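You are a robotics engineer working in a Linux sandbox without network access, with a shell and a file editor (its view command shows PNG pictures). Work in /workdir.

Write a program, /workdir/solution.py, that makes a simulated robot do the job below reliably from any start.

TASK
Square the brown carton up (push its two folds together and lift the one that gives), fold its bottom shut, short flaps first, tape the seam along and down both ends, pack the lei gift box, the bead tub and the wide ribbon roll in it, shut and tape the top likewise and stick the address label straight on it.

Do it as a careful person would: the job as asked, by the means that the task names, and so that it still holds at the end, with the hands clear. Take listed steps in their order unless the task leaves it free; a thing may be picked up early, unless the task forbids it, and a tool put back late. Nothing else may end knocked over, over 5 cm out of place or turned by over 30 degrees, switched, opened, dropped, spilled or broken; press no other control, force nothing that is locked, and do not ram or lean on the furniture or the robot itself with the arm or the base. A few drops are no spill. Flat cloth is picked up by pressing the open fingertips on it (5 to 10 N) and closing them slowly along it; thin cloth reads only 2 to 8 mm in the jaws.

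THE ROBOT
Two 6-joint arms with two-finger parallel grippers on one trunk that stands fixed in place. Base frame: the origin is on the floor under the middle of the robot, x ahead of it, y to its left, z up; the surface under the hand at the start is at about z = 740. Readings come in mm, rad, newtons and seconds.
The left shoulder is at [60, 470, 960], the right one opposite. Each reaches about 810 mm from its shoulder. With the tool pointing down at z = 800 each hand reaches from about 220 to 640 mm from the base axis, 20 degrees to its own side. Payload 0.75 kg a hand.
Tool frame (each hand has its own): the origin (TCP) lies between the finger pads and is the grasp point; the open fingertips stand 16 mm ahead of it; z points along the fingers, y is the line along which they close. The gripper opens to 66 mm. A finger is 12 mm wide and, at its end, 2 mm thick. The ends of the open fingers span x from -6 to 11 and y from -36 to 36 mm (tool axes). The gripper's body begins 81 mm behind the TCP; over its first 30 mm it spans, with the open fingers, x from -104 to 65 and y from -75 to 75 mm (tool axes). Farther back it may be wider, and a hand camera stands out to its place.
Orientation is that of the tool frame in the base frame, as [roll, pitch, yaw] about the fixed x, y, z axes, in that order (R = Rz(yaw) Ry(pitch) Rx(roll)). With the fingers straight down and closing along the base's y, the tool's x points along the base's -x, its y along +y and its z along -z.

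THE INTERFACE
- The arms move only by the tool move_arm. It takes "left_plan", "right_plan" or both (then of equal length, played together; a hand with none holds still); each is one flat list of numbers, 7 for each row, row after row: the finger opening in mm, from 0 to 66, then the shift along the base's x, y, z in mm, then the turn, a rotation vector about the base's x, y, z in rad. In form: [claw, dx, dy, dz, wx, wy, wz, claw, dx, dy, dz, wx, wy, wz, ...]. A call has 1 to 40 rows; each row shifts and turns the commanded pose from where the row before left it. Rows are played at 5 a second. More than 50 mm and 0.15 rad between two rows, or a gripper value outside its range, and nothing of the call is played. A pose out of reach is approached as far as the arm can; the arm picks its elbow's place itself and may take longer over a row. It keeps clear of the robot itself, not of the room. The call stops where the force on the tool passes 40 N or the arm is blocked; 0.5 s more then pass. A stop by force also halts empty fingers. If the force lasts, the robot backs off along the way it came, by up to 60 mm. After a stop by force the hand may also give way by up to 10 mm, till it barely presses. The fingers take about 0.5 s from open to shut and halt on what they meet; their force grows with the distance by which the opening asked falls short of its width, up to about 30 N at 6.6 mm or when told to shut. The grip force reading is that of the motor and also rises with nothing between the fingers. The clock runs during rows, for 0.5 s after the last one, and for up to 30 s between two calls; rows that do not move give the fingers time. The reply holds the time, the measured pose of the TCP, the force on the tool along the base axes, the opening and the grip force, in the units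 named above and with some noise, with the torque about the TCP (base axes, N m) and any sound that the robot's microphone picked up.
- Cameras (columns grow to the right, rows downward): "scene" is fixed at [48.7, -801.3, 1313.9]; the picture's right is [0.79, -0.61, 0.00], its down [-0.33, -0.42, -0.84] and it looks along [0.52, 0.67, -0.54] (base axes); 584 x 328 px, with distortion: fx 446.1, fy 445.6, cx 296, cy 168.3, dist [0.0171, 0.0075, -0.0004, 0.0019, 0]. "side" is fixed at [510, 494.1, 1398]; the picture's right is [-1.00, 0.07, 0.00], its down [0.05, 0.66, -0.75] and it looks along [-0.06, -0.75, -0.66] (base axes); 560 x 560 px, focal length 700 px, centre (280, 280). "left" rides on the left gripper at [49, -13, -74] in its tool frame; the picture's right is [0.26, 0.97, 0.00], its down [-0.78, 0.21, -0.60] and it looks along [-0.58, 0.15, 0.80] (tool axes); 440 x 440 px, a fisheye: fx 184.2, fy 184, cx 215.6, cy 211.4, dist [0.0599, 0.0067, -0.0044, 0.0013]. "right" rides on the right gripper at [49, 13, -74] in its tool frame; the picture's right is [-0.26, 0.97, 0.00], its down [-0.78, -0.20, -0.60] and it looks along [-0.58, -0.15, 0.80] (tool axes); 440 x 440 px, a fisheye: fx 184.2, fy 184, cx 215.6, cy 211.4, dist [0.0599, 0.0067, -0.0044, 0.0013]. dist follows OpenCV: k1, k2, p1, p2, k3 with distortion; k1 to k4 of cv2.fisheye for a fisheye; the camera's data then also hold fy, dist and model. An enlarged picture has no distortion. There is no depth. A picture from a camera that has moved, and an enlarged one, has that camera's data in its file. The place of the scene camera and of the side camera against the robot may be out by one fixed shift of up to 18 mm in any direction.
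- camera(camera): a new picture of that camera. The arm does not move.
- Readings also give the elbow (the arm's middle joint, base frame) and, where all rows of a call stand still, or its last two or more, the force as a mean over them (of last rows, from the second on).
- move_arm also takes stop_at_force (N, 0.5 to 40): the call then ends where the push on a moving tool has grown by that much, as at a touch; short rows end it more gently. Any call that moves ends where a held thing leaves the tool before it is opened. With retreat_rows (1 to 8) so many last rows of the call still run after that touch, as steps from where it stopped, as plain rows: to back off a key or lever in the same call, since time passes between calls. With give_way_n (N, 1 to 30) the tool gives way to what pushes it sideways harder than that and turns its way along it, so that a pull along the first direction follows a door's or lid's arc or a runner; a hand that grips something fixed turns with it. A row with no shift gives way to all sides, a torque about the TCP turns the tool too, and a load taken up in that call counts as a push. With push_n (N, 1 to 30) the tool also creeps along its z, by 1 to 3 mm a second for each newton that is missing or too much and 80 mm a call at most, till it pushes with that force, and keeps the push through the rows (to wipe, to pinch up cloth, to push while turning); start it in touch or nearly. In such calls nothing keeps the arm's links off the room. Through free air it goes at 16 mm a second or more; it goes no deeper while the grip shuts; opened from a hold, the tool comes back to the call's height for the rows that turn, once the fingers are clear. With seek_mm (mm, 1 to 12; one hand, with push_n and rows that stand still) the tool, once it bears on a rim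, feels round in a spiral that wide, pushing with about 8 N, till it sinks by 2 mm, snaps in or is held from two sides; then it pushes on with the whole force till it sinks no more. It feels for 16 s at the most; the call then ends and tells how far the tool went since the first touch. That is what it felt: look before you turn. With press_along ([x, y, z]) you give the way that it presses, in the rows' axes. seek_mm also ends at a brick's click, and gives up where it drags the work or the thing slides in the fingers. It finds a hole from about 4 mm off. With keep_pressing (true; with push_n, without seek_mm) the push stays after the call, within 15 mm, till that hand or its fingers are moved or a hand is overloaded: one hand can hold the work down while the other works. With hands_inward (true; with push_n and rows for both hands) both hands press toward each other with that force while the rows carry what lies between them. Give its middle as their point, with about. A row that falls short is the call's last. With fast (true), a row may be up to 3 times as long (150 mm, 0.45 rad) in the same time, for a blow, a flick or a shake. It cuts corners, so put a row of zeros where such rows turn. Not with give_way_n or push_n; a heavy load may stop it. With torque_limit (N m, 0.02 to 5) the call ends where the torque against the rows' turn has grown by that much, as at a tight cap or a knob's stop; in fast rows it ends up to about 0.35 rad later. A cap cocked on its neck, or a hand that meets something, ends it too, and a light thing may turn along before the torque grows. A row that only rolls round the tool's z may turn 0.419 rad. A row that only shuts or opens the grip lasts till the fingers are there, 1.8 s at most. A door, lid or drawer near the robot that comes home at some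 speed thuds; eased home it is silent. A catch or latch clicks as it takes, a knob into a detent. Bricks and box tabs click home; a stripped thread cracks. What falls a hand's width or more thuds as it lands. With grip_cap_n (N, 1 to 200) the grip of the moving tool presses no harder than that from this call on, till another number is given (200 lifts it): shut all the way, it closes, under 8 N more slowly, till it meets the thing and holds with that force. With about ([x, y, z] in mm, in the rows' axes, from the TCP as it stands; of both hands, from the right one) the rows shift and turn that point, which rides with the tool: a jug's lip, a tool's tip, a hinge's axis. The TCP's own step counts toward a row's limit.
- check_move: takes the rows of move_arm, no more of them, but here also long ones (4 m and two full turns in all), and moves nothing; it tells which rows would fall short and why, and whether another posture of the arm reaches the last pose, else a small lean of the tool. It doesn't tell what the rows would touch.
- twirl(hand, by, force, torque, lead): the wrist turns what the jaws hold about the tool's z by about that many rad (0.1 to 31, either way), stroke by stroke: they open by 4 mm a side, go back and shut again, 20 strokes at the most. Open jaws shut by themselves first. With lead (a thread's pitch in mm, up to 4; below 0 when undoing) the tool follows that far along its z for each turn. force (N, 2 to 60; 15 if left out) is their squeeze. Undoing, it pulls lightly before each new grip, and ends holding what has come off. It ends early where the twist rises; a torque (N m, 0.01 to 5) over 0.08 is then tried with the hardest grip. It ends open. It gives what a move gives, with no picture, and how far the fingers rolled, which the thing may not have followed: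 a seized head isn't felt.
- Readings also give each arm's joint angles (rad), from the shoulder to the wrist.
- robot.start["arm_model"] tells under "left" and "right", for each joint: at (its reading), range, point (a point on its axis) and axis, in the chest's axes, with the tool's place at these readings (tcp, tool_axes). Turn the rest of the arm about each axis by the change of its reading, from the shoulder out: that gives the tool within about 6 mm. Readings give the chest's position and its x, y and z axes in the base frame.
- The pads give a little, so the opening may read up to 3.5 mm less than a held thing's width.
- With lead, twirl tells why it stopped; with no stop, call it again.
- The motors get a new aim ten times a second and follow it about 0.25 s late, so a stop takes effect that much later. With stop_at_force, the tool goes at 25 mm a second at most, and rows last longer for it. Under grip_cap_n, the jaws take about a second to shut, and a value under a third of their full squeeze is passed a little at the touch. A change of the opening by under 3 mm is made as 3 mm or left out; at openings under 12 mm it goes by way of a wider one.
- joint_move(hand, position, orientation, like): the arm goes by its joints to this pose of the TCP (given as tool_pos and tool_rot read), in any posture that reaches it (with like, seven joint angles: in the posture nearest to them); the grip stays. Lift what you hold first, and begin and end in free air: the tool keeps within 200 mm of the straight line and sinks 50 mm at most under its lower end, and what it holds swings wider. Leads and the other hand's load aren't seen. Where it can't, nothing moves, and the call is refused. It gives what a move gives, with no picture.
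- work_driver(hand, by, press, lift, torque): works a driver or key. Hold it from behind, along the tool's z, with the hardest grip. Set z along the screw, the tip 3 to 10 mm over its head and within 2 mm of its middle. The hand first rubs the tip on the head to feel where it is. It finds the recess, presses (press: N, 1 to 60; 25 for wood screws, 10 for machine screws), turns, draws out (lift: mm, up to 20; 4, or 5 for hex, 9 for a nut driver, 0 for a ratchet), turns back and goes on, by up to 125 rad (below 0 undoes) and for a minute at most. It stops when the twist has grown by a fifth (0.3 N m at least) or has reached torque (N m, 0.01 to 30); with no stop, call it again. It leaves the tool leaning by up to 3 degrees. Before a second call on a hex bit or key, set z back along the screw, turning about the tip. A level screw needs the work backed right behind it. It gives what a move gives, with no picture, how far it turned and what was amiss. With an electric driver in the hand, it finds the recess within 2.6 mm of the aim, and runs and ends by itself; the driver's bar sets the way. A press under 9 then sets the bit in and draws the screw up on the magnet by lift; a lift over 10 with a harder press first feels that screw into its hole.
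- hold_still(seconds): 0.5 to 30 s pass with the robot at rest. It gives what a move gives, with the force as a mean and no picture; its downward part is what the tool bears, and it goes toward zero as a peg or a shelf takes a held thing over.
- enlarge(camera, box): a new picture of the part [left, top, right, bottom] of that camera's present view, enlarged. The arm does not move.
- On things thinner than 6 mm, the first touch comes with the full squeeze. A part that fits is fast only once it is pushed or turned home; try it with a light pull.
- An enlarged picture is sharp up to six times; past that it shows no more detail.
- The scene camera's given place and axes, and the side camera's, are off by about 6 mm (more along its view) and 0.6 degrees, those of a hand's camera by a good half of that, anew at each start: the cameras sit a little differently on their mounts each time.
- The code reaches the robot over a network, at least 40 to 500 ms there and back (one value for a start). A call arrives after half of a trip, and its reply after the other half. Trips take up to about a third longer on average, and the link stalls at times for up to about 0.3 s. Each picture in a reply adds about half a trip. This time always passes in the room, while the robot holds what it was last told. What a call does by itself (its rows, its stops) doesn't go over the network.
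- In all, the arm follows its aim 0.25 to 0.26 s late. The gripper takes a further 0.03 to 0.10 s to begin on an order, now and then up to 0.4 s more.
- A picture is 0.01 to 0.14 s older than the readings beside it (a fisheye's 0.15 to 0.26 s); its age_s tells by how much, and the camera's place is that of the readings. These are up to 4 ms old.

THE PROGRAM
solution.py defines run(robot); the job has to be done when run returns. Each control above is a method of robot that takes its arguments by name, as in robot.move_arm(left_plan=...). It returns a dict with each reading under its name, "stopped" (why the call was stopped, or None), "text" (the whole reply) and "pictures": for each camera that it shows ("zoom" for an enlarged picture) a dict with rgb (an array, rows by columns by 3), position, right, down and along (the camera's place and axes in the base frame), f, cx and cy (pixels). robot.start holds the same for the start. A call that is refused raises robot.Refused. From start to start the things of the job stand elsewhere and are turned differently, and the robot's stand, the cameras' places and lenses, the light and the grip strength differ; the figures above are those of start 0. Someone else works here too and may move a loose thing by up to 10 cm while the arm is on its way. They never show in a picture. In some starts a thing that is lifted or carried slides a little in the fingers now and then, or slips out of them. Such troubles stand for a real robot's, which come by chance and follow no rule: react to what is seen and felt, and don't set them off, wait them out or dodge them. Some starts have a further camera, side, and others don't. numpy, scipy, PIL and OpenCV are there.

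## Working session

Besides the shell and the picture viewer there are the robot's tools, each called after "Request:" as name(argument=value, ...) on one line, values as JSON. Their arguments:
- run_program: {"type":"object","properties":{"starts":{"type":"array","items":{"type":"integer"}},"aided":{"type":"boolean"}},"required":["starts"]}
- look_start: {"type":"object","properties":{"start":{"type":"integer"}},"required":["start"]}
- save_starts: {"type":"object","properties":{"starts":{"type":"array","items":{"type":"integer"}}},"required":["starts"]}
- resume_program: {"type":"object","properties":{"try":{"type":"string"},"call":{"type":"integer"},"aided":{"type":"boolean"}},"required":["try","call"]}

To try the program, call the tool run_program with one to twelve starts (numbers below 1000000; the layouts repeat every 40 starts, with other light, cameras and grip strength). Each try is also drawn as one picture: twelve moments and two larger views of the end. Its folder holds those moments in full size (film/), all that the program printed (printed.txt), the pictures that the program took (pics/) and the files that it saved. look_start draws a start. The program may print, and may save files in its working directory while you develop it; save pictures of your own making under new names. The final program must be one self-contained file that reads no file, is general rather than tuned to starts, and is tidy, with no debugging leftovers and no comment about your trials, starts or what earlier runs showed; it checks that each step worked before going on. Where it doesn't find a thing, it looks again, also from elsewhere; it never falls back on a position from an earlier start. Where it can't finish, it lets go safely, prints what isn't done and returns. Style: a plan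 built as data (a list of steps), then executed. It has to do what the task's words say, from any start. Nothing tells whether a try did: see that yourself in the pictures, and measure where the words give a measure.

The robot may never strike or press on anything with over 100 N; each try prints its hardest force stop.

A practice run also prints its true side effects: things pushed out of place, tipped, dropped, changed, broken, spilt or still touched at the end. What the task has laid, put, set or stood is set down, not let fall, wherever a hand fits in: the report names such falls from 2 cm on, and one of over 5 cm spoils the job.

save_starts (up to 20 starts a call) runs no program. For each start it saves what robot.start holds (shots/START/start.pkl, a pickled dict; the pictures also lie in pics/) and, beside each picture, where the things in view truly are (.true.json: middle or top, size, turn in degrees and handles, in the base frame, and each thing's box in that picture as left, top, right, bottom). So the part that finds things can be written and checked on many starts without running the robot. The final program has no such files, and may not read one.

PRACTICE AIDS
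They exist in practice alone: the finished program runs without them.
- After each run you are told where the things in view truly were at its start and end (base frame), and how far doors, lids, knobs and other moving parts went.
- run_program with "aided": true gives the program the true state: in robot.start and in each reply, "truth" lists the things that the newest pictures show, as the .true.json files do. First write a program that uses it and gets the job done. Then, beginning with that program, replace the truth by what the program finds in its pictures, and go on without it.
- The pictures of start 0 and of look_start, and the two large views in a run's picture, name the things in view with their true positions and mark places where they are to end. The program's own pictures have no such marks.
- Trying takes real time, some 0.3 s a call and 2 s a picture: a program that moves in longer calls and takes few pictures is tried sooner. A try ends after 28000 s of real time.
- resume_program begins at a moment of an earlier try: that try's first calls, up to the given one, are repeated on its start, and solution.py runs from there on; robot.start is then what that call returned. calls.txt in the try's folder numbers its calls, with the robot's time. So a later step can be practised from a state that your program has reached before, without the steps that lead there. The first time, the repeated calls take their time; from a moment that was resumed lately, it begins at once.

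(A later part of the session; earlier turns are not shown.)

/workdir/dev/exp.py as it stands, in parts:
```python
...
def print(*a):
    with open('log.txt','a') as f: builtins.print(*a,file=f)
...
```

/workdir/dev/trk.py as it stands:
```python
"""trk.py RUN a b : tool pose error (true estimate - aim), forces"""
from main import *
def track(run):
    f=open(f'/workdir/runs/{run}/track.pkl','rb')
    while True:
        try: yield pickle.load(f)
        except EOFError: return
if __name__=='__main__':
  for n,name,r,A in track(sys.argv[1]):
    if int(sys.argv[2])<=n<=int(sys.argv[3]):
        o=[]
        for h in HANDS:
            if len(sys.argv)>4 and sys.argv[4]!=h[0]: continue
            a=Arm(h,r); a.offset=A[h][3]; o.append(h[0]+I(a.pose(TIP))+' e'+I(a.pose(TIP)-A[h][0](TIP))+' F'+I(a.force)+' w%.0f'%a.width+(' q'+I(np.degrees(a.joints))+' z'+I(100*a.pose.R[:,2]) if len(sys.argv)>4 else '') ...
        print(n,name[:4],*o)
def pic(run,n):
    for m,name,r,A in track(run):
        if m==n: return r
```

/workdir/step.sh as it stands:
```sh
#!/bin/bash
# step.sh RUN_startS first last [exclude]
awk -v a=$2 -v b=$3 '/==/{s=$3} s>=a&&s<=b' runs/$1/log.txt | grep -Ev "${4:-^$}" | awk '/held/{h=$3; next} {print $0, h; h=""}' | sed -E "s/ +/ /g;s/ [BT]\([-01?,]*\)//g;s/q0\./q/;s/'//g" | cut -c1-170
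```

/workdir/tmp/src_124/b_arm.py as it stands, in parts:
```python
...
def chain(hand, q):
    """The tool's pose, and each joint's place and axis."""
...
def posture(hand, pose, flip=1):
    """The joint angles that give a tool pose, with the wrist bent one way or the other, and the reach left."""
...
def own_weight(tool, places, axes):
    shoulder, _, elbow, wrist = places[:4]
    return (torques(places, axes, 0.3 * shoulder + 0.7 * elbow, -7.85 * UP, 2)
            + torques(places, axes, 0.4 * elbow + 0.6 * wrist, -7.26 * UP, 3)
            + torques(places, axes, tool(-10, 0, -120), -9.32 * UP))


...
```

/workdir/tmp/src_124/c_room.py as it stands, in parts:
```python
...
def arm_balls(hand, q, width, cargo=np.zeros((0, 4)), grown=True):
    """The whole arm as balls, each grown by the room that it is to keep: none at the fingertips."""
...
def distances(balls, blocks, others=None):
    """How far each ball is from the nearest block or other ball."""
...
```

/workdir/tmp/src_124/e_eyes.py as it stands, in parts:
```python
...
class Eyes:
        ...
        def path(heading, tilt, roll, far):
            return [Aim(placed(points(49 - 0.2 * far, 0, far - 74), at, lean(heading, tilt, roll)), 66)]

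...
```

```bash
cd /workdir && ./step.sh 124_start60 8 9 "<gen|near" | head -34; python3 dev/trk.py 124_start60 450 457 | cut -c1-220;  python3 dev/trk.py 124_start60 451 455 l | cut -c1-220
```

```text
415 == 8 turn the carton over t952 18:07 
415 spot bring (340,-125,-70,1) s0.6 5s 
420 appr (331,-164,-41) a87 (90,90,90,90) q95 err(4,-1,0,2) a(88) B(90,92,90,91) 
427 plac (339,-126,-69) a87 (90,90,90,90) q94 err(5,0,0,0) a(88) B(90,92,90,91) 
427 spot bring (339,-126,-69,0) s0.1 0s 
427 spot carry (340,-100,-80) s1.2 3s 
432 appr (340,-124,-70) a87 (90,90,90,90) q97 err(6,2,0,-1) a(88) B(90,92,90,91) T(2,0,?,0) 
435 see err(77,-6,102,12) a(88) B(90,92,90,91) 
440 plac (342,-99,-81) a90 (90,90,90,90) q95 err(7,-4,0,0) a(88) B(90,92,90,91) 
440 spot bring (342,-99,-81,0) s1.0 0s 
440 spot carry (340,-100,-80) s1.0 2s 
451 appr (342,-96,-81) a90 (90,90,90,90) q97 err(7,-1,0,0) a(88) B(90,92,90,91) 
453 short {left: "row 17 (row 17: the arm would meet the robots body; short by 3.0 mm and 0.035 rad)"} 
454 short {left: "row 1 (row 1: the arm would meet the robots body; short by 11.0 mm and 0.14 rad)"} 
454 TROUBLE a move ended early: {left: "row 1 (row 1: the arm would meet the robots body; short by 11.0 mm and 0.14 rad)"} [turn_over:512, carry:490, move:212, play:229] 
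469 plac (313,-111,-77) a90 (90,90,90,90) q92 err(-93,-24,-50,1) a(88) B(?,91,90,90) 
469 plac (313,-111,-77) a90 (90,90,90,90) q92 err(-93,-24,-50,1) a(88) B(?,91,90,90) 
469 spot bring (340,-100,-80,1) s1.5 2s 
474 appr (310,-112,-80) a90 (90,90,90,90) q94 err(-96,-25,-50,-2) a(88) B(?,91,90,90) 
481 plac (329,-104,-84) a90 (90,90,90,90) q92 err(-95,-14,-50,1) a(88) B(?,91,90,90) T(-2,-1,0,-2) 
481 plac (330,-103,-84) a90 (90,90,90,90) q92 err(-94,-13,-50,1) a(88) B(?,91,90,90) T(-2,-1,0,-2) 
481 spot bring (330,-103,-84,0) s0.9 0s 
481 spot carry (340,-100,-80) s0.9 1s 
492 appr (329,-102,-85) a90 (90,90,90,90) q91 err(-95,-12,-50,0) a(88) B(?,91,90,90) T(-2,-1,0,-2) 
494 short {left: "row 17 (row 17: the arm would meet the robots body; short by 3.0 mm and 0.035 rad)"} 
495 short {left: "row 1 (row 1: the arm would meet the robots body; short by 10.0 mm and 0.14 rad)"} 
495 TROUBLE a move ended early: {left: "row 1 (row 1: the arm would meet the robots body; short by 10.0 mm and 0.14 rad)"} [turn_over:512, carry:490, move:212, play:229] 
511 plac (285,-119,-77) a90 (90,90,90,90) q96 err(-67,-20,0,1) a(88) B(90,90,90,90) T(1,2,0,1) 
511 spot bring (340,-175,-90,1) s1.5 2s 
516 appr (281,-115,-80) a90 (90,90,90,90) q96 err(-71,-16,0,-2) a(88) B(90,90,90,90) T(1,2,0,1) 
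523 plac (345,-172,-89) a90 (90,90,90,90) q94 err(-66,-4,0,0) a(88) B(90,90,90,90) T(1,2,2,1) 
523 spot bring (345,-172,-89,0) s1.2 0s 
523 spot carry (340,-175,-90) s1.2 1s 
534 appr (347,-170,-90) a90 (90,90,90,90) q96 err(-64,-2,0,-1) a(88) B(90,90,?,90) T(1,2,2,1) 
452 move l(334,15,837) e(0,1,-2) F(-2,10,0) w56 r(373,-209,841) e(2,1,3) F(0,-9,-1) w56
453 move l(305,9,836) e(5,0,12) F(-1,10,1) w56 r(342,-215,834) e(2,1,10) F(2,-9,1) w56
454 move l(302,8,836) e(2,-1,12) F(-2,8,1) w56 r(342,-215,827) e(2,0,2) F(2,-8,0) w56
456 hold l(302,8,836) e(2,-1,12) F(-2,8,1) w56 r(342,-215,826) e(2,0,2) F(2,-8,1) w56
457 move l(294,3,836) e(-7,-6,12) F(-1,1,2) w56 r(347,-269,863) e(0,1,-1) F(2,0,-3) w66
452 move l(334,15,837) e(0,1,-2) F(-2,10,0) w56 q(-44,44,115,55,-70,-79) z(4,-100,-8)
453 move l(305,9,836) e(5,0,12) F(-1,10,1) w56 q(-55,39,125,31,-66,14) z(23,-96,-14)
454 move l(302,8,836) e(2,-1,12) F(-2,8,1) w56 q(-55,39,125,31,-66,14) z(23,-96,-14)
```

```bash
cd /workdir && ./step.sh 124_start48 2 2 "<gen|near" | head -30; python3 dev/trk.py 124_start48 146 151 l | cut -c1-220; python3 dev/trk.py 124_start48 205 212 l | cut -c1-220; grep -h "meet the robot" runs/1[12]*/log.txt | cut -c1-200 | awk '{$1="";print}' | sed 's/a move ended early//;s/the arm would meet the robot.s body//' | sort | uniq -c | sort -rn | head -20
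```

```text
110 == 2 square the carton up t232 17:46 
114 plac (433,-188,-102) a2 (0,0,0,0) q97 err(8,1,0,-1) a(2) 
114 spot bring (433,-188,-102,0) s0.0 0s 
114 spot bring (433,-188,-102,0) s3.0 11s 
120 appr (432,-188,-102) a2 (0,0,0,0) q99 err(7,0,0,-1) a(2) 
127 pin 1.0 -0.8 5 3.0 2.7 
134 see err(2,-3,-2,-2) a(49) B(-3,20,-12,7) 
140 plac (447,-182,-101) a19 (0,0,0,0) q97 err(7,3,0,1) a(20) B(0,5,-4,1) 
140 tight inside_plan left (110,70,48,30) 1 (90,13,9,-3) 
146 appr (450,-183,-100) a19 (0,0,0,0) q96 err(8,1,0,2) a(20) B(0,5,-4,1) 
147 short {left: "row 5 (row 5: the arm would meet the robots body; short by 10.0 mm and 0.0 rad)"} 
148 short {left: "row 1 (row 1: the arm would meet the robots body; short by 20.0 mm and 0.0 rad)"} 
149 short {left: "row 1 (row 1: the arm would meet the robots body; short by 30.0 mm and 0.0 rad)"} 
150 short {left: "row 1 (row 1: the arm would meet the robots body; short by 38.0 mm and 0.0 rad)"} 
150 TROUBLE a move ended early: {left: "row 1 (row 1: the arm would meet the robots body; short by 38.0 mm and 0.0 rad)"} [square:444, overbend:422, move:212, play:229] 
160 plac (447,-183,-101) a19 (0,0,0,0) q97 err(7,2,0,1) a(20) B(0,5,-4,1) 
160 tight inside_plan left (110,70,48,30) 1 (88,14,9,-3) 
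166 appr (451,-182,-99) a19 (0,0,0,0) q95 err(9,3,0,3) a(20) B(0,5,-4,1) 
167 short {left: "row 5 (row 5: the arm would meet the robots body; short by 9.0 mm and 0.0 rad)"} 
168 short {left: "row 1 (row 1: the arm would meet the robots body; short by 18.0 mm and 0.0 rad)"} 
169 short {left: "row 1 (row 1: the arm would meet the robots body; short by 28.0 mm and 0.0 rad)"} 
170 short {left: "row 1 (row 1: the arm would meet the robots body; short by 38.0 mm and 0.0 rad)"} 
170 TROUBLE a move ended early: {left: "row 1 (row 1: the arm would meet the robots body; short by 38.0 mm and 0.0 rad)"} [square:444, overbend:422, move:212, play:229] 
180 plac (447,-183,-101) a19 (0,0,0,0) q97 err(7,2,0,1) a(20) B(0,5,-4,1) 
180 tight inside_plan left (110,70,48,30) 1 (89,13,9,-3) 
186 appr (450,-184,-100) a19 (0,0,0,0) q96 err(8,1,0,2) a(20) B(0,5,-4,1) 
187 short {left: "row 5 (row 5: the arm would meet the robots body; short by 11.0 mm and 0.0 rad)"} 
188 short {left: "row 1 (row 1: the arm would meet the robots body; short by 19.0 mm and 0.0 rad)"} 
189 short {left: "row 1 (row 1: the arm would meet the robots body; short by 27.0 mm and 0.0 rad)"} 
190 short {left: "row 1 (row 1: the arm would meet the robots body; short by 38.0 mm and 0.0 rad)"} 
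147 move l(314,-85,795) e(-35,6,44) F(-1,2,2) w0 q(-78,45,84,74,34,-69) z(64,-38,-67)
148 move l(314,-85,795) e(-34,5,44) F(-1,2,2) w0 q(-78,45,84,74,34,-69) z(64,-39,-67)
149 move l(314,-85,795) e(-34,5,44) F(-1,3,2) w0 q(-78,45,84,74,34,-69) z(64,-39,-67)
150 move l(314,-85,795) e(-34,5,44) F(-1,2,1) w0 q(-78,45,84,74,34,-69) z(64,-39,-67)
207 move l(317,-83,783) e(-32,8,31) F(-1,3,2) w0 q(-78,47,86,86,35,-101) z(67,-41,-62)
208 move l(317,-83,783) e(-32,7,32) F(-1,3,2) w0 q(-78,47,86,86,35,-101) z(67,-40,-62)
209 move l(317,-83,783) e(-32,7,32) F(-1,4,2) w0 q(-78,47,86,86,35,-101) z(67,-41,-62)
210 move l(348,-89,752) e(-1,1,1) F(-2,4,2) w0 q(-75,53,81,89,32,-101) z(67,-41,-62)
211 move l(348,-89,749) e(-1,2,2) F(-1,-1,12) w0 q(-75,53,81,89,32,-102) z(67,-41,-62)
212 move l(346,-89,749) e(-3,1,1) F(0,-1,15) w0 q(-75,53,81,89,32,-102) z(67,-41,-62)
     13  short {'left': "row 1 (row 1: ; short by 8.0 mm and 0.122 rad)"}
      4  short {'left': "row 1 (row 1: ; short by 9.0 mm and 0.122 rad)"}
      4  short {'left': "row 1 (row 1: ; short by 7.0 mm and 0.122 rad)"}
      4  short {'left': "row 1 (row 1: ; short by 18.0 mm and 0.0 rad)"}
      3  short {'left': "row 1 (row 1: ; short by 38.0 mm and 0.0 rad)"}
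      3  short {'left': "row 1 (row 1: ; short by 27.0 mm and 0.0 rad)"}
      3  TROUBLE : {'left': "row 1 (row 1: ; short by 38.0 mm and 0.0 rad)"} ['square:444', 'overbend:422', 'move:212', 'play:229']
      2  short {'left': "row 6 (row 6: ; short by 8.0 mm and 0.0 rad)"}
      2  short {'left': "row 17 (row 17: ; short by 3.0 mm and 0.035 rad)"}
      1  short {'right': "row 7 (row 7: ; short by 4.0 mm and 0.0 rad)"}
      1  short {'right': "row 7 (row 7: ; short by 10.0 mm and 0.0 rad)"}
      1  short {'right': "row 22 (row 22: ; short by 3.0 mm and 0.017 rad)"}
      1  short {'right': "row 1 (row 1: ; short by 10.0 mm and 0.0 rad)"}
      1  short {'left': "row 8 (row 8: ; short by 11.0 mm and 0.017 rad)"}
      1  short {'left': "row 5 (row 5: ; short by 9.0 mm and 0.0 rad)"}
      1  short {'left': "row 5 (row 5: ; short by 8.0 mm and 0.0 rad)"}
      1  short {'left': "row 5 (row 5: ; short by 11.0 mm and 0.0 rad)"}
      1  short {'left': "row 5 (row 5: ; short by 10.0 mm and 0.0 rad)"}
      1  short {'left': "row 29 (row 29: ; short by 3.0 mm and 0.052 rad)"}
      1  short {'left': "row 26 (row 26: ; short by 4.0 mm and 0.07 rad)"}
```

```bash
cd /workdir && cat dev/trk.py | head -20; cat > tmp/t35.py <<'E'
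import sys,glob; sys.path.insert(0,'/workdir/dev')
from trk import *
np.set_printoptions(precision=0,suppress=True,linewidth=200)
hit=[];ok=[]
for d in sorted(glob.glob('/workdir/runs/12[0-4]_*')):
    run=os.path.basename(d)
    for n,name,r,A in track(run):
        for h in HANDS:
            msg=str([r[k] for k in r if 'out of reach' in k and k.startswith(h)])
            j=np.delete(r[h+'_joint angles'],2)*JOINT_SIGNS[h]; w=r[h+'_width']
            if 'body' in msg:
                q=j-0.9*SAG*own_weight(*chain(h,j)); o=[]
                for qq in (j+A[h][3],q):
                    b=arm_balls(h,qq,w,grown=False); D=distances(b,PLATFORM); i=D.argmin(); o+=['%.0f'%D[i],i,b[i]]
                if not hit or hit[-1][0]!=run or n-hit[-1][1]>4: print(run,n,h,*o,'w%.0f'%w,np.degrees(j),'off',np.degrees(A[h][3]).round(1))
                hit.append((run,n))
            elif name=='move_arm' and not r['stopped']:
                q=posture(h,A[h][4],np.sign(j[4]))[0]; D=distances(arm_balls(h,q,w,grown=False),PLATFORM)
                if D.min()<30: ok.append((round(D.min()),int(D.argmin()),run,n,h))
for i in sorted({o[1] for o in ok}): print(i,[o[0] for o in sorted(ok) if o[1]==i][:12])
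print(len(FINGER_BALLS)*2,len(BODY_BALLS)); print(BODY_BALLS[18:])
E
python3 tmp/t35.py
```

```text
"""trk.py RUN a b : tool pose error (true estimate - aim), forces"""
from main import *
def track(run):
    f=open(f'/workdir/runs/{run}/track.pkl','rb')
    while True:
        try: yield pickle.load(f)
        except EOFError: return
if __name__=='__main__':
  for n,name,r,A in track(sys.argv[1]):
    if int(sys.argv[2])<=n<=int(sys.argv[3]):
        o=[]
        for h in HANDS:
            if len(sys.argv)>4 and sys.argv[4]!=h[0]: continue
            a=Arm(h,r); a.offset=A[h][3]; o.append(h[0]+I(a.pose(TIP))+' e'+I(a.pose(TIP)-A[h][0](TIP))+' F'+I(a.force)+' w%.0f'%a.width+(' q'+I(np.degrees(a.joints))+' z'+I(100*a.pose.R[:,2]) if len(sys.argv)>4 else ''))
        print(n,name[:4],*o)
def pic(run,n):
    for m,name,r,A in track(run):
        if m==n: return r
121_start11 149 right -1 1 [ 181. -495.  790.    2.] 3 1 [ 185. -500.  791.    2.] w66 [ -8.  11. 144. -14.  54. -12.] off [-1. -0.  0.  2. -0.  2.]
121_start11 188 right 7 1 [ 188. -489.  758.    2.] 11 1 [ 193. -494.  759.    2.] w66 [ -4.  17. 144. -16.  45. -10.] off [-1. -0.  0.  2. -0.  2.]
121_start7 106 right 32 73 [ -42. -351. 1037.   46.] 31 73 [ -44. -352. 1036.   46.] w66 [-49. -76. 146.  -2.  78.   1.] off [-1.  0. -1.  0.  2.  2.]
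122_start21 615 left 2 32 [194. -99. 829.  12.] 4 32 [ 188. -109.  849.   12.] w2 [-83.  51.  81. -67. -58. 110.] off [ 1.  0.  1. -2.  1. -0.]
123_start20 1206 left 14 36 [205. -80. 844.  12.] 11 36 [183. -93. 858.  12.] w3 [-82.  46.  87. -62. -48.  92.] off [ 2. -0.  0. -5. -1.  3.]
123_start8 146 left 6 36 [198. -74. 833.  12.] -3 36 [185. -78. 843.  12.] w0 [-78.  45.  84.  74.  34. -68.] off [ 2.  0. -0. -4. -0. -2.]
123_start8 166 left 11 36 [203. -86. 834.  12.] -1 36 [187. -92. 843.  12.] w0 [ -78.   46.   87.   87.   34. -101.] off [ 2.  0. -0. -4. -0. -2.]
124_start48 147 left 4 36 [196. -76. 836.  12.] -1 36 [184. -81. 845.  12.] w0 [-78.  45.  84.  74.  34. -69.] off [ 2. -0. -0. -4. -0. -2.]
124_start48 167 left 5 36 [197. -76. 836.  12.] -1 36 [185. -80. 845.  12.] w0 [-78.  45.  84.  73.  34. -68.] off [ 2. -0. -0. -4. -0. -2.]
124_start48 187 left 4 36 [196. -76. 837.  12.] -0 36 [184. -80. 846.  12.] w0 [-78.  45.  84.  75.  34. -70.] off [ 2. -0. -0. -4. -0. -2.]
124_start48 207 left 12 36 [204. -88. 833.  12.] -1 36 [189. -94. 842.  12.] w0 [ -78.   47.   86.   86.   35. -101.] off [ 2. -0. -0. -4. -0. -2.]
124_start48 217 left 14 60 [209. -17. 868.  30.] -1 36 [191. -96. 824.  12.] w25 [ -78.   50.   85.   89.   34. -104.] off [ 2. -0. -0. -4. -0. -2.]
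124_start53 134 left 4 36 [ 196. -163.  833.   12.] 2 58 [ 204. -102.  818.   22.] w50 [-78.  61.  55.  37.  41. -66.] off [ 1. -0.  0. -2.  0.  4.]
124_start60 453 left 25 32 [217.  98. 836.  12.] 4 32 [195.  95. 840.  12.] w56 [-55.  39. 125.  31. -66.  14.] off [ 2.  0.  0. -5. -1.  2.]
124_start60 494 left 22 32 [214.  98. 838.  12.] 2 32 [192.  95. 841.  12.] w56 [-55.  39. 125.  31. -66.  12.] off [ 2.  0.  0. -5. -1.  2.]
0 [-7, 22, 23, 27, 28]
1 [3, 5, 8, 22, 23, 24, 24, 24, 25, 25, 25, 29]
2 [-14, 25, 25, 25]
9 [20, 25]
11 [19, 24]
12 [-1]
13 [5, 6, 10, 10, 11, 16, 16, 17, 19, 29]
15 [13]
17 [25, 26, 26, 26, 26, 26, 27, 30]
23 [20, 20]
29 [16, 27]
32 [-5, -5, 6, 6, 7, 7, 7, 9, 10, 11, 11, 11]
36 [-5, -4, -4, -4, -4, -3, -2, 0, 2, 2, 3, 5]
39 [1, 1, 1, 1, 1, 1, 1, 1, 1, 8, 11, 11]
50 [20, 20]
52 [6, 6, 8, 8, 8, 8, 8, 10, 10, 10, 10, 10]
53 [20, 20, 23, 24, 24, 29, 29, 29, 29, 29, 29]
58 [7, 7, 7, 8, 9, 9, 10, 10, 10, 11, 11, 11]
60 [8, 8, 9, 9, 10, 10, 10, 11, 11, 11, 11, 12]
61 [4, 4, 4, 4, 4, 4, 8, 8, 8, 8, 8, 8]
62 [-12, -12, 7, 7, 8, 8, 9, 9, 9, 10, 10, 10]
63 [-1, -1, -1, 2, 2, 3, 4, 5, 5, 7, 7, 8]
73 [9, 9, 11, 11, 12, 12, 12, 12, 12, 14, 14, 15]
32 31
[[-107.  -13. -103.   13.]
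 [-107.  -13. -126.   13.]
 [-107.   13. -103.   13.]
 [-107.   13. -126.   13.]
 [ -76.  -13. -103.   13.]
 [ -76.  -13. -126.   13.]
 [ -76.   13. -103.   13.]
 [ -76.   13. -126.   13.]
 [  50.    0.  -85.   22.]
 [ -52.    0. -135.   15.]
 [   0.    0. -150.   30.]
 [   0.    0. -175.   30.]
 [   0.    0. -200.   32.]]
```

```bash
cd /workdir && ls && wc -l src/* && ls runs | tail -20
```

```text
best.sh
build.py
dev
dry.sh
last.sh
logs.sh
old
pics
runs
shots
solution.py
src
src_old
start0
step.sh
sum.sh
tlog.sh
tmp
tools_mont.py
      0 src/__pycache__
    112 src/a_geom.py
    300 src/b_arm.py
    310 src/c_room.py
     92 src/d_sight.py
    413 src/e_eyes.py
    995 src/f_job.py
     55 src/g_plan.py
   2277 totalwc: src/__pycache__: Is a directory
```

```bash
cd /workdir && cat src/c_room.py
```

```text
from b_arm import *
from contextlib import contextmanager, suppress
from functools import cache
from scipy.spatial.distance import cdist

# ---------------------------------------------------------------- keeping clear

# The hand as balls (x, y, z, radius) in the tool frame; a finger's y counts from its tip's inner face.
FINGER_BALLS = np.array([(x, y, z, r) for xs, y, z, r in [
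    ((-1.5, 5.5), 1.2, 14.5, 1.5), ((-3, 6), 2.7, 8, 2.3), ((-5, 6), 4.5, 0, 3), ((-7, 6), 7.3, -10, 5),
    ((-8, 6), 10, -20, 7), ((-12, 12), 13, -35, 8.5), ((-17, 17), 16, -50, 10), ((-17, 17), 17, -68, 10)]
    for x in xs])
BODY_BALLS = np.array(
    [(x, y, -90, 12) for x in (-9, 9) for y in (-66, -46, 46, 66)]
    + [(x, y, -90, 12) for x in (-17, 17) for y in (-24, 0, 24)]
    + [(x, y, -117, 18) for x in (-28, -6) for y in (-12, 12)]
    + [(x, y, z, 13) for x in (-107, -76) for y in (-13, 13) for z in (-103, -126)]
    + [(50, 0, -85, 22), (-52, 0, -135, 15), (0, 0, -150, 30), (0, 0, -175, 30), (0, 0, -200, 32)], float)


def arm_balls(hand, q, width, cargo=np.zeros((0, 4)), grown=True):
    """The whole arm as balls, each grown by the room that it is to keep: none at the fingertips."""
    tool, (shoulder, _, elbow, wrist, _, _), _ = chain(hand, q)
    fingers = FINGER_BALLS + (0, width / 2, 0, 0)
    balls = np.vstack([fingers, fingers * (1, -1, 1, 1), BODY_BALLS])
    balls[:, 3] += grown * np.minimum(0.11 * (16 - balls[:, 2]) - 4, 12)
    balls = np.vstack([balls, cargo])
    links = np.concatenate([np.linspace(wrist, elbow, 9)[1:], np.linspace(elbow, shoulder, 8)[1:4]])
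    centres = np.concatenate([tool.p[..., None, :] + balls[:, :3] @ np.swapaxes(tool.R, -1, -2),
                              np.moveaxis(links, 0, -2)], -2)
    radii = np.r_[balls[:, 3], np.full(len(links), 46)]
    return np.concatenate([centres, np.broadcast_to(radii[:, None], centres[..., :1].shape)], -1)


@dataclass
class Block:
    """A box or an upright drum: the pose of its middle, and its size."""
    pose: Frame
    size: tuple
    round: bool = False

    def corners(self):
        return self.pose(grid((-1, 1), (-1, 1), (-1, 1)).T * self.size / 2)

    def distance(self, at):
        own = (at - self.pose.p) @ self.pose.R
        x, y, z = np.moveaxis(np.abs(own) - np.asarray(self.size) / 2, -1, 0)
        if self.round:
            x, y = length(own[..., :2]) - self.size[0] / 2, -np.inf
        outside = np.sqrt(np.maximum(x, 0) ** 2 + np.maximum(y, 0) ** 2 + np.maximum(z, 0) ** 2)
        return outside + np.minimum(np.maximum(np.maximum(x, y), z), 0)


def distances(balls, blocks, others=None):
    """How far each ball is from the nearest block or other ball."""
    flat = balls.reshape(-1, 4)
    nearest = np.min([block.distance(flat[:, :3]) for block in blocks], 0, initial=np.inf)
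    if others is not None:
        nearest = np.minimum(nearest, (cdist(flat[:, :3], others[:, :3]) - others[:, 3]).min(1) + 6)
    return (nearest - flat[:, 3]).reshape(balls.shape[:-1])


TABLE_Z = 740.0
PLATFORM = [Block(Frame((0, 0, 735)), (360, 1400, 200))] + [
    Block(Frame((60, y, 880)), (200, 180, 170)) for y in (470, -470)]

# ---------------------------------------------------------------- the carton

CARD, FLAP, SHUT = 3.2, 76.0, (90,) * 4
END, SIDE, TOP = 113.2, 78.2, 52.5            # the shut carton's outer faces, from its middle
WALLS = [(220.0, 101.0), (150.0, 94.0)] * 2   # length and height, in turn round the carton


@dataclass
class Carton:
    """The carton about its middle: x along the long walls, z along the folds between the walls."""
    pose: Frame
    angle: float = 90.0              # between the first wall and the second
    upper: tuple = (0, 0, 0, 0)      # how far each flap at the +z end is folded in
    lower: tuple = (0, 0, 0, 0)

    def wall(self, i):
        """The middle of a wall, with x along it and y into the carton."""
        turn = rot_z(180 * (i // 2) + self.angle * (i % 2))
        across = rot_z(180 * ((i + 1) // 2) + self.angle * ((i + 1) % 2))[:, 0] * WALLS[i - 1][0] / 2
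        return self.pose @ Frame(-across - turn[:, 1] * CARD / 2, turn)

    def flap(self, i, angle=None, end=1):
        """The middle of a flap's crease, with z toward its free edge and y out of its inner face."""
        if angle is None:
            angle = (self.upper if end > 0 else self.lower)[i]
        return self.wall(i) @ Frame((0, 0, end * WALLS[i][1] / 2), rot_y(90 - 90 * end) @ rot_x(-angle))

    def blocks(self):
        blocks = [Block(self.wall(i), (length, CARD, height)) for i, (length, height) in enumerate(WALLS)]
        for end in (1, -1):
            blocks += [Block(self.flap(i, end=end) @ Frame((0, 0, FLAP / 2)), (length - 6, CARD, FLAP))
                       for i, (length, _) in enumerate(WALLS)]
        return blocks

    def opened(self, angle):
        """The same carton opened to another angle, with its first wall where it is."""
        other = replace(self, angle=angle)
        return replace(other, pose=other.pose.shifted(self.wall(0).p - other.wall(0).p))

    def set_down(self, pose, height=0):
        """The same carton in another pose, raised or sunk till it stands so high above the table."""
        lowest = min(block.corners()[:, 2].min() for block in replace(self, pose=pose).blocks())
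        return replace(self, pose=pose.shifted((TABLE_Z + height - lowest) * UP))

    def renamed(self):
        """The same carton, with its axes turned so that its ends change names."""
        swap = lambda flaps: tuple(flaps[i] for i in (2, 1, 0, 3))
        return Carton(self.pose @ Frame(R=rot_x(180)), 180 - self.angle, swap(self.lower), swap(self.upper))


# ---------------------------------------------------------------- the tape gun
# Its axes, as it lies: x from the handle to the nose, y the way that the tape trails, z up.

GUN_GRIP, GUN_ROLL, ROLLER = vec(-43, -17, -4), vec(35.5, 8.5, -1), vec(141.5, -50.5, -1)
ROLLER_RADIUS, GUN_WEIGHT, HANDLE_WIDTH = 12.0, 3.0, 21.8
PADS = vec(8, 0, 2)   # the point in the tool frame that it swivels about
GUN_HELD = placed(GUN_GRIP, PADS, rot_y(-49) @ np.diag([1, -1, -1]))   # about how it hangs from there
GUN_BALLS = np.array([(x, -17, 0, 22) for x in (-140, -115, -90, -65)]
                     + [(*(GUN_ROLL + rot_z(a)[:, 0] * 28), 34) for a in range(0, 360, 60)]
                     + [(x, y, -26, 12) for x in (-30, 0, 30, 60) for y in (-20, 15)]
                     + [(x, y - x / 2, -26, 12) for x in (80, 100, 120) for y in (14, 32)]
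                     + [(*(ROLLER + (0, 0, z)), 5) for z in (-26, 22)])


# ---------------------------------------------------------------- choosing postures and ways

PARKED = {"left": Aim(Frame((370, 330, 1000), lean(-20, 0)), 66), "right": Aim(Frame((370, -470, 1000), lean(20, 0)), 66)}


class Room:
    """What stands round the arms, and the choice of postures and ways that keep clear of it."""

    ENOUGH = vec(25, 12, 12, 12)   # spare reach (mm), wrist bend and joint travel (degrees), room (mm)
    SAFE, BARE = vec(-3, -5, -3, -5), vec(-7, -7, -6.5, -8)   # the least of these to plan on, and to make do with
    least = BARE
    strain, limit = 0, np.inf      # how awkward a plan is so far, and from where on it is given up
    failures = 0                   # how often the present step has failed; other postures are then tried

    def __init__(self, arms):
        self.arms = arms
        self.things = {"robot": PLATFORM, "table": [Block(Frame((600, 0, TABLE_Z - 20)), (800, 2000, 40))]}
        self.carton = None

    def blocks(self, carton=None, without=()):
        carton = carton or self.carton
        things = dict(self.things, carton=carton.blocks() if carton else [])
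        return [block for name, blocks in things.items() if name not in without for block in blocks]

    def balls(self, hand, aim=None):
        arm = self.arms[hand]
        aim = aim or arm.aim
        return arm_balls(hand, posture(hand, aim.pose, aim.flip)[0], max(aim.grip, arm.holds), arm.cargo)

    def strains(self, margins):
        return (np.maximum(1 - margins / self.ENOUGH, 0) ** 2).sum(-1) + 99 * (margins < self.least).any(-1)

    def allow(self, room, what):
        self.bear(self.strains(vec(99, 99, 99, room)), what)

    def bear(self, strain, what):
        self.strain += strain
        if strain >= 99 or self.strain >= self.limit:
            raise Trouble(f"the {what} has no room")

    @contextmanager
    def trying(self):
        """Try a part of a plan that has alternatives."""
        before = self.strain
        try:
            yield
        except Trouble:
            self.strain = before

    def choose(self, hand, path, options, cost=0, beside=None, without=(), flips=(1, -1), tips=-9):
        """Of the lists of aims path(*option), one for each column of options, the easiest to follow.

        With beside, the other hand follows those aims meanwhile; if it is empty, that hand is left out.
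        The fingertips may touch things, unless tips gives the room for them to keep.
        """
        arm, other = self.arms[hand], OTHER[hand]
        flip = np.repeat(flips, options.shape[1])
        whim = 0.1 * max(self.failures - 1, 0) * np.random.default_rng(self.failures).random(options.shape[1])
        cost = np.tile(cost + whim - np.min(cost + whim), len(flips)) + 0.03 * (flip != arm.aim.flip)
        options, count = np.tile(options, len(flips)), len(flip)
        aims = path(*options)
        beside = [self.arms[other].aim] if beside is None else beside
        solved = [posture(hand, aim.pose.shifted(np.zeros((count, 3))), flip) for aim in aims]
        q, reach = np.array([q for q, _ in solved]), np.min([spare for _, spare in solved], 0) - 8
        low, high = JOINT_RANGE.T + arm.offset
        travel = np.degrees(np.minimum(q - low, high - q).min((0, 2))) - 7
        travel -= 99 * (np.abs(np.diff(q, axis=0)).max((0, 2), initial=0) > 2)
        margins = np.column_stack([reach, np.degrees(abs(q[..., 4]).min(0)) - 17, travel, np.full(count, 99)])

        @cache
        def around(i):
            """What is in the way of an aim, and the other arm as commanded, which the robot itself keeps clear of."""
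            blocks = self.blocks(aims[i].carton, without)
            if not beside:
                return blocks, None, None
            aim = beside[min(i, len(beside) - 1)]
            commanded = self.arms[other].pushing(posture(other, aim.pose, aim.flip)[0], aim.push)
            return blocks, self.balls(other, aim), arm_balls(other, commanded, aim.grip)

        unseen, strains = np.ones(count, bool), lambda: self.strains(margins) + cost
        spare = min(99, self.limit - self.strain)
        while unseen[best := strains().argmin()] and strains()[best] < (worst := strains()[~unseen].min(initial=spare)):
            some = np.flatnonzero(unseen)[np.argsort(strains()[unseen], kind="stable")[:64]]
            unseen[some] = False
            for i in np.arange(-1, len(aims) - 1) % len(aims):
                some = some[strains()[some] < worst]
                if len(some):
                    balls = arm_balls(hand, q[i, some], max(aims[i].grip, arm.holds), arm.cargo)
                    balls[..., 3] = np.maximum(balls[..., 3], tips)
                    room = distances(balls, *around(i)[:2])
                    room = np.where((balls[..., 3] < 6) & (room > 0), 99, room).min(1)
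                    if beside and np.any(aims[i].push):
                        balls = arm_balls(hand, arm.pushing(q[i, some], aims[i].push), aims[i].grip)
                        room = np.minimum(room, distances(balls, [], around(i)[2]).min(1) - 6)
                    margins[some, 3] = np.minimum(margins[some, 3], room)
        self.margins, self.chosen = margins[best], options[:, best]
        self.bear(strains()[best], f"{hand} arm")
        return [replace(aim, flip=flip[best]) for aim in path(*self.chosen)]

    def best_spot(self, plan, spots, cost, patience=45):
        """Of the columns of spots, one where plan(*spot) is easy for its cost: sought at random, and round the best."""
        scaled = spots.T / (np.ptp(spots, axis=1) + 1)
        untried = list(np.argsort(cost.argsort().argsort() * np.random.default_rng(0).random(len(cost)) ** 2))
        best, idle = None, 0
        while untried and (best is None or idle < patience):
            i = untried.pop(0 if best is None or idle % 3 else length(scaled[untried] - scaled[best]).argmin())
            self.strain, self.least, idle = 0, self.SAFE, idle + (cost[i] < self.limit)
            with suppress(Trouble):
                self.bear(cost[i], "carton")
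                plan(*spots[:, i])
                best, idle, self.limit = i, 0, self.strain - 0.02
        self.limit, self.least = np.inf, self.BARE
        if best is None:
            raise Trouble("there is no free place on the table")
        return spots[:, best]

    def way(self, hand, aim, others):
        """Postures that lead to an aim through free air: straight, or else up, round and down again."""
        arm, blocks, random = self.arms[hand], self.blocks(), np.random.default_rng(0)
        start, end = arm.q, posture(hand, aim.pose, aim.flip)[0]

        def room(q, wide=0):
            balls = arm_balls(hand, q, max(aim.grip, arm.holds), arm.cargo)
            balls[..., 3] = np.maximum(balls[..., 3], 10) + wide * (abs(q[..., 4:5]) < 0.25)
            return balls[..., :3], distances(balls, blocks, others)

        def clear(q, slope):
            """Parts that begin or end close to something have to draw away from it steadily."""
            places, left = room(q, 200 * slope)
            needed = [there - 2 + slope * length(places - place) for place, there in ends]
            return np.all(left >= np.minimum(10 if slope else 0, np.minimum(*needed)))

        def detour(spread):
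            slants = random.normal(0, random.choice((0.25, 2 * spread)), (2, 3))
            rises = random.uniform(-50, 220, (2, 1)).clip(0, 700 * spread) * unit(UP + slants)
            up, down = (posture(hand, at.pose.shifted(rise), at.flip)[0] for at, rise in zip((arm.aim, aim), rises))
            between = up + random.random() * (down - up) + spread * random.normal((0, -0.7, 0, 0, 0, 0))
            low = np.min([np.maximum(JOINT_RANGE[:, 0] + 0.15, (-2, -2, 0.5, -3, -3, -3)), start, end], 0)
            high = np.max([JOINT_RANGE[:, 1] - 0.15, start, end], 0)
            corners = np.clip([start, up, between, down, end], low, high)
            return corners, np.r_[0, np.cumsum(np.abs(np.diff(corners, axis=0) * (2, 2, 2, 1, 1, 1)).max(1) + 1e-6)]

        ends = room(start), room(end)
        for slope, spread in grid((0.15, 0.03, 0), (0, 0.1, 0.2, 0.2, 0.3, 0.3, 0.4, 0.4, 0.6, 0.6, 0.9)).T:
            for corners, along in sorted((detour(spread) for _ in range(40 if spread else 1)), key=lambda d: d[1][-1]):
                at = lambda parts: np.column_stack([np.interp(parts * along[-1], along, c) for c in corners.T])
                if all(clear(at(np.linspace(0, 1, n)[1:-1]), slope) for n in (10, int(along[-1] / 0.035) + 3)):
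                    steps = np.r_[0.3, 0.7, np.ones(int(along[-1] / 0.11)), 0.7, 0.3]
                    return at(np.cumsum(steps) / steps.sum())
        raise Trouble(f"the {hand} arm finds no free way")

    def travel(self, **aims):
        """Bring the hands to their aims, together where their ways lie apart."""
        ways, sweeps = {}, {}
        free = lambda hand: distances(self.balls(hand, aims[hand]), [], self.balls(OTHER[hand])).min()
        order = sorted(aims, key=free, reverse=True)
        if len(order) == 2 and free(order[0]) < 15:
            self.travel(**{order[1]: PARKED[order[1]]})
        for hand in order:
            arm, other = self.arms[hand], OTHER[hand]
            arm.trim = np.zeros(6)
            qs = self.way(hand, aims[hand], self.balls(other, aims[other] if other in ways else None))
            ways[hand] = [Aim(chain(hand, q)[0], aims[hand].grip, q=q) for q in qs]
            sweeps[hand] = arm_balls(hand, np.vstack([arm.q, qs[::-2]]), 66, arm.cargo).reshape(-1, 4)
        straight = {hand: [i for i, aim in enumerate(way) if abs(aim.q[4]) < 0.22] for hand, way in ways.items()}
        apart = len(ways) < 2 or distances(sweeps["left"], [], sweeps["right"]).min() > 5
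        if ways and apart and not any(straight.values()):
            self.arms.move(**ways, speed=240, turn=42)
            ways = {}
        for hand, way in ways.items():
            done = 0
            for i in straight[hand] + [len(way)]:
                if i > done and i - 1 not in straight[hand]:
                    self.arms.move(**{hand: way[done:i]}, speed=240, turn=42)
                    done = i
                if i < len(way) and (i + 1 not in straight[hand] or i % 6 == 0):
                    self.arms.swing(hand, way[min(done, i):i + 2])
                    done = i + 2
        for hand in aims:
            self.arms.check_place(hand)
```

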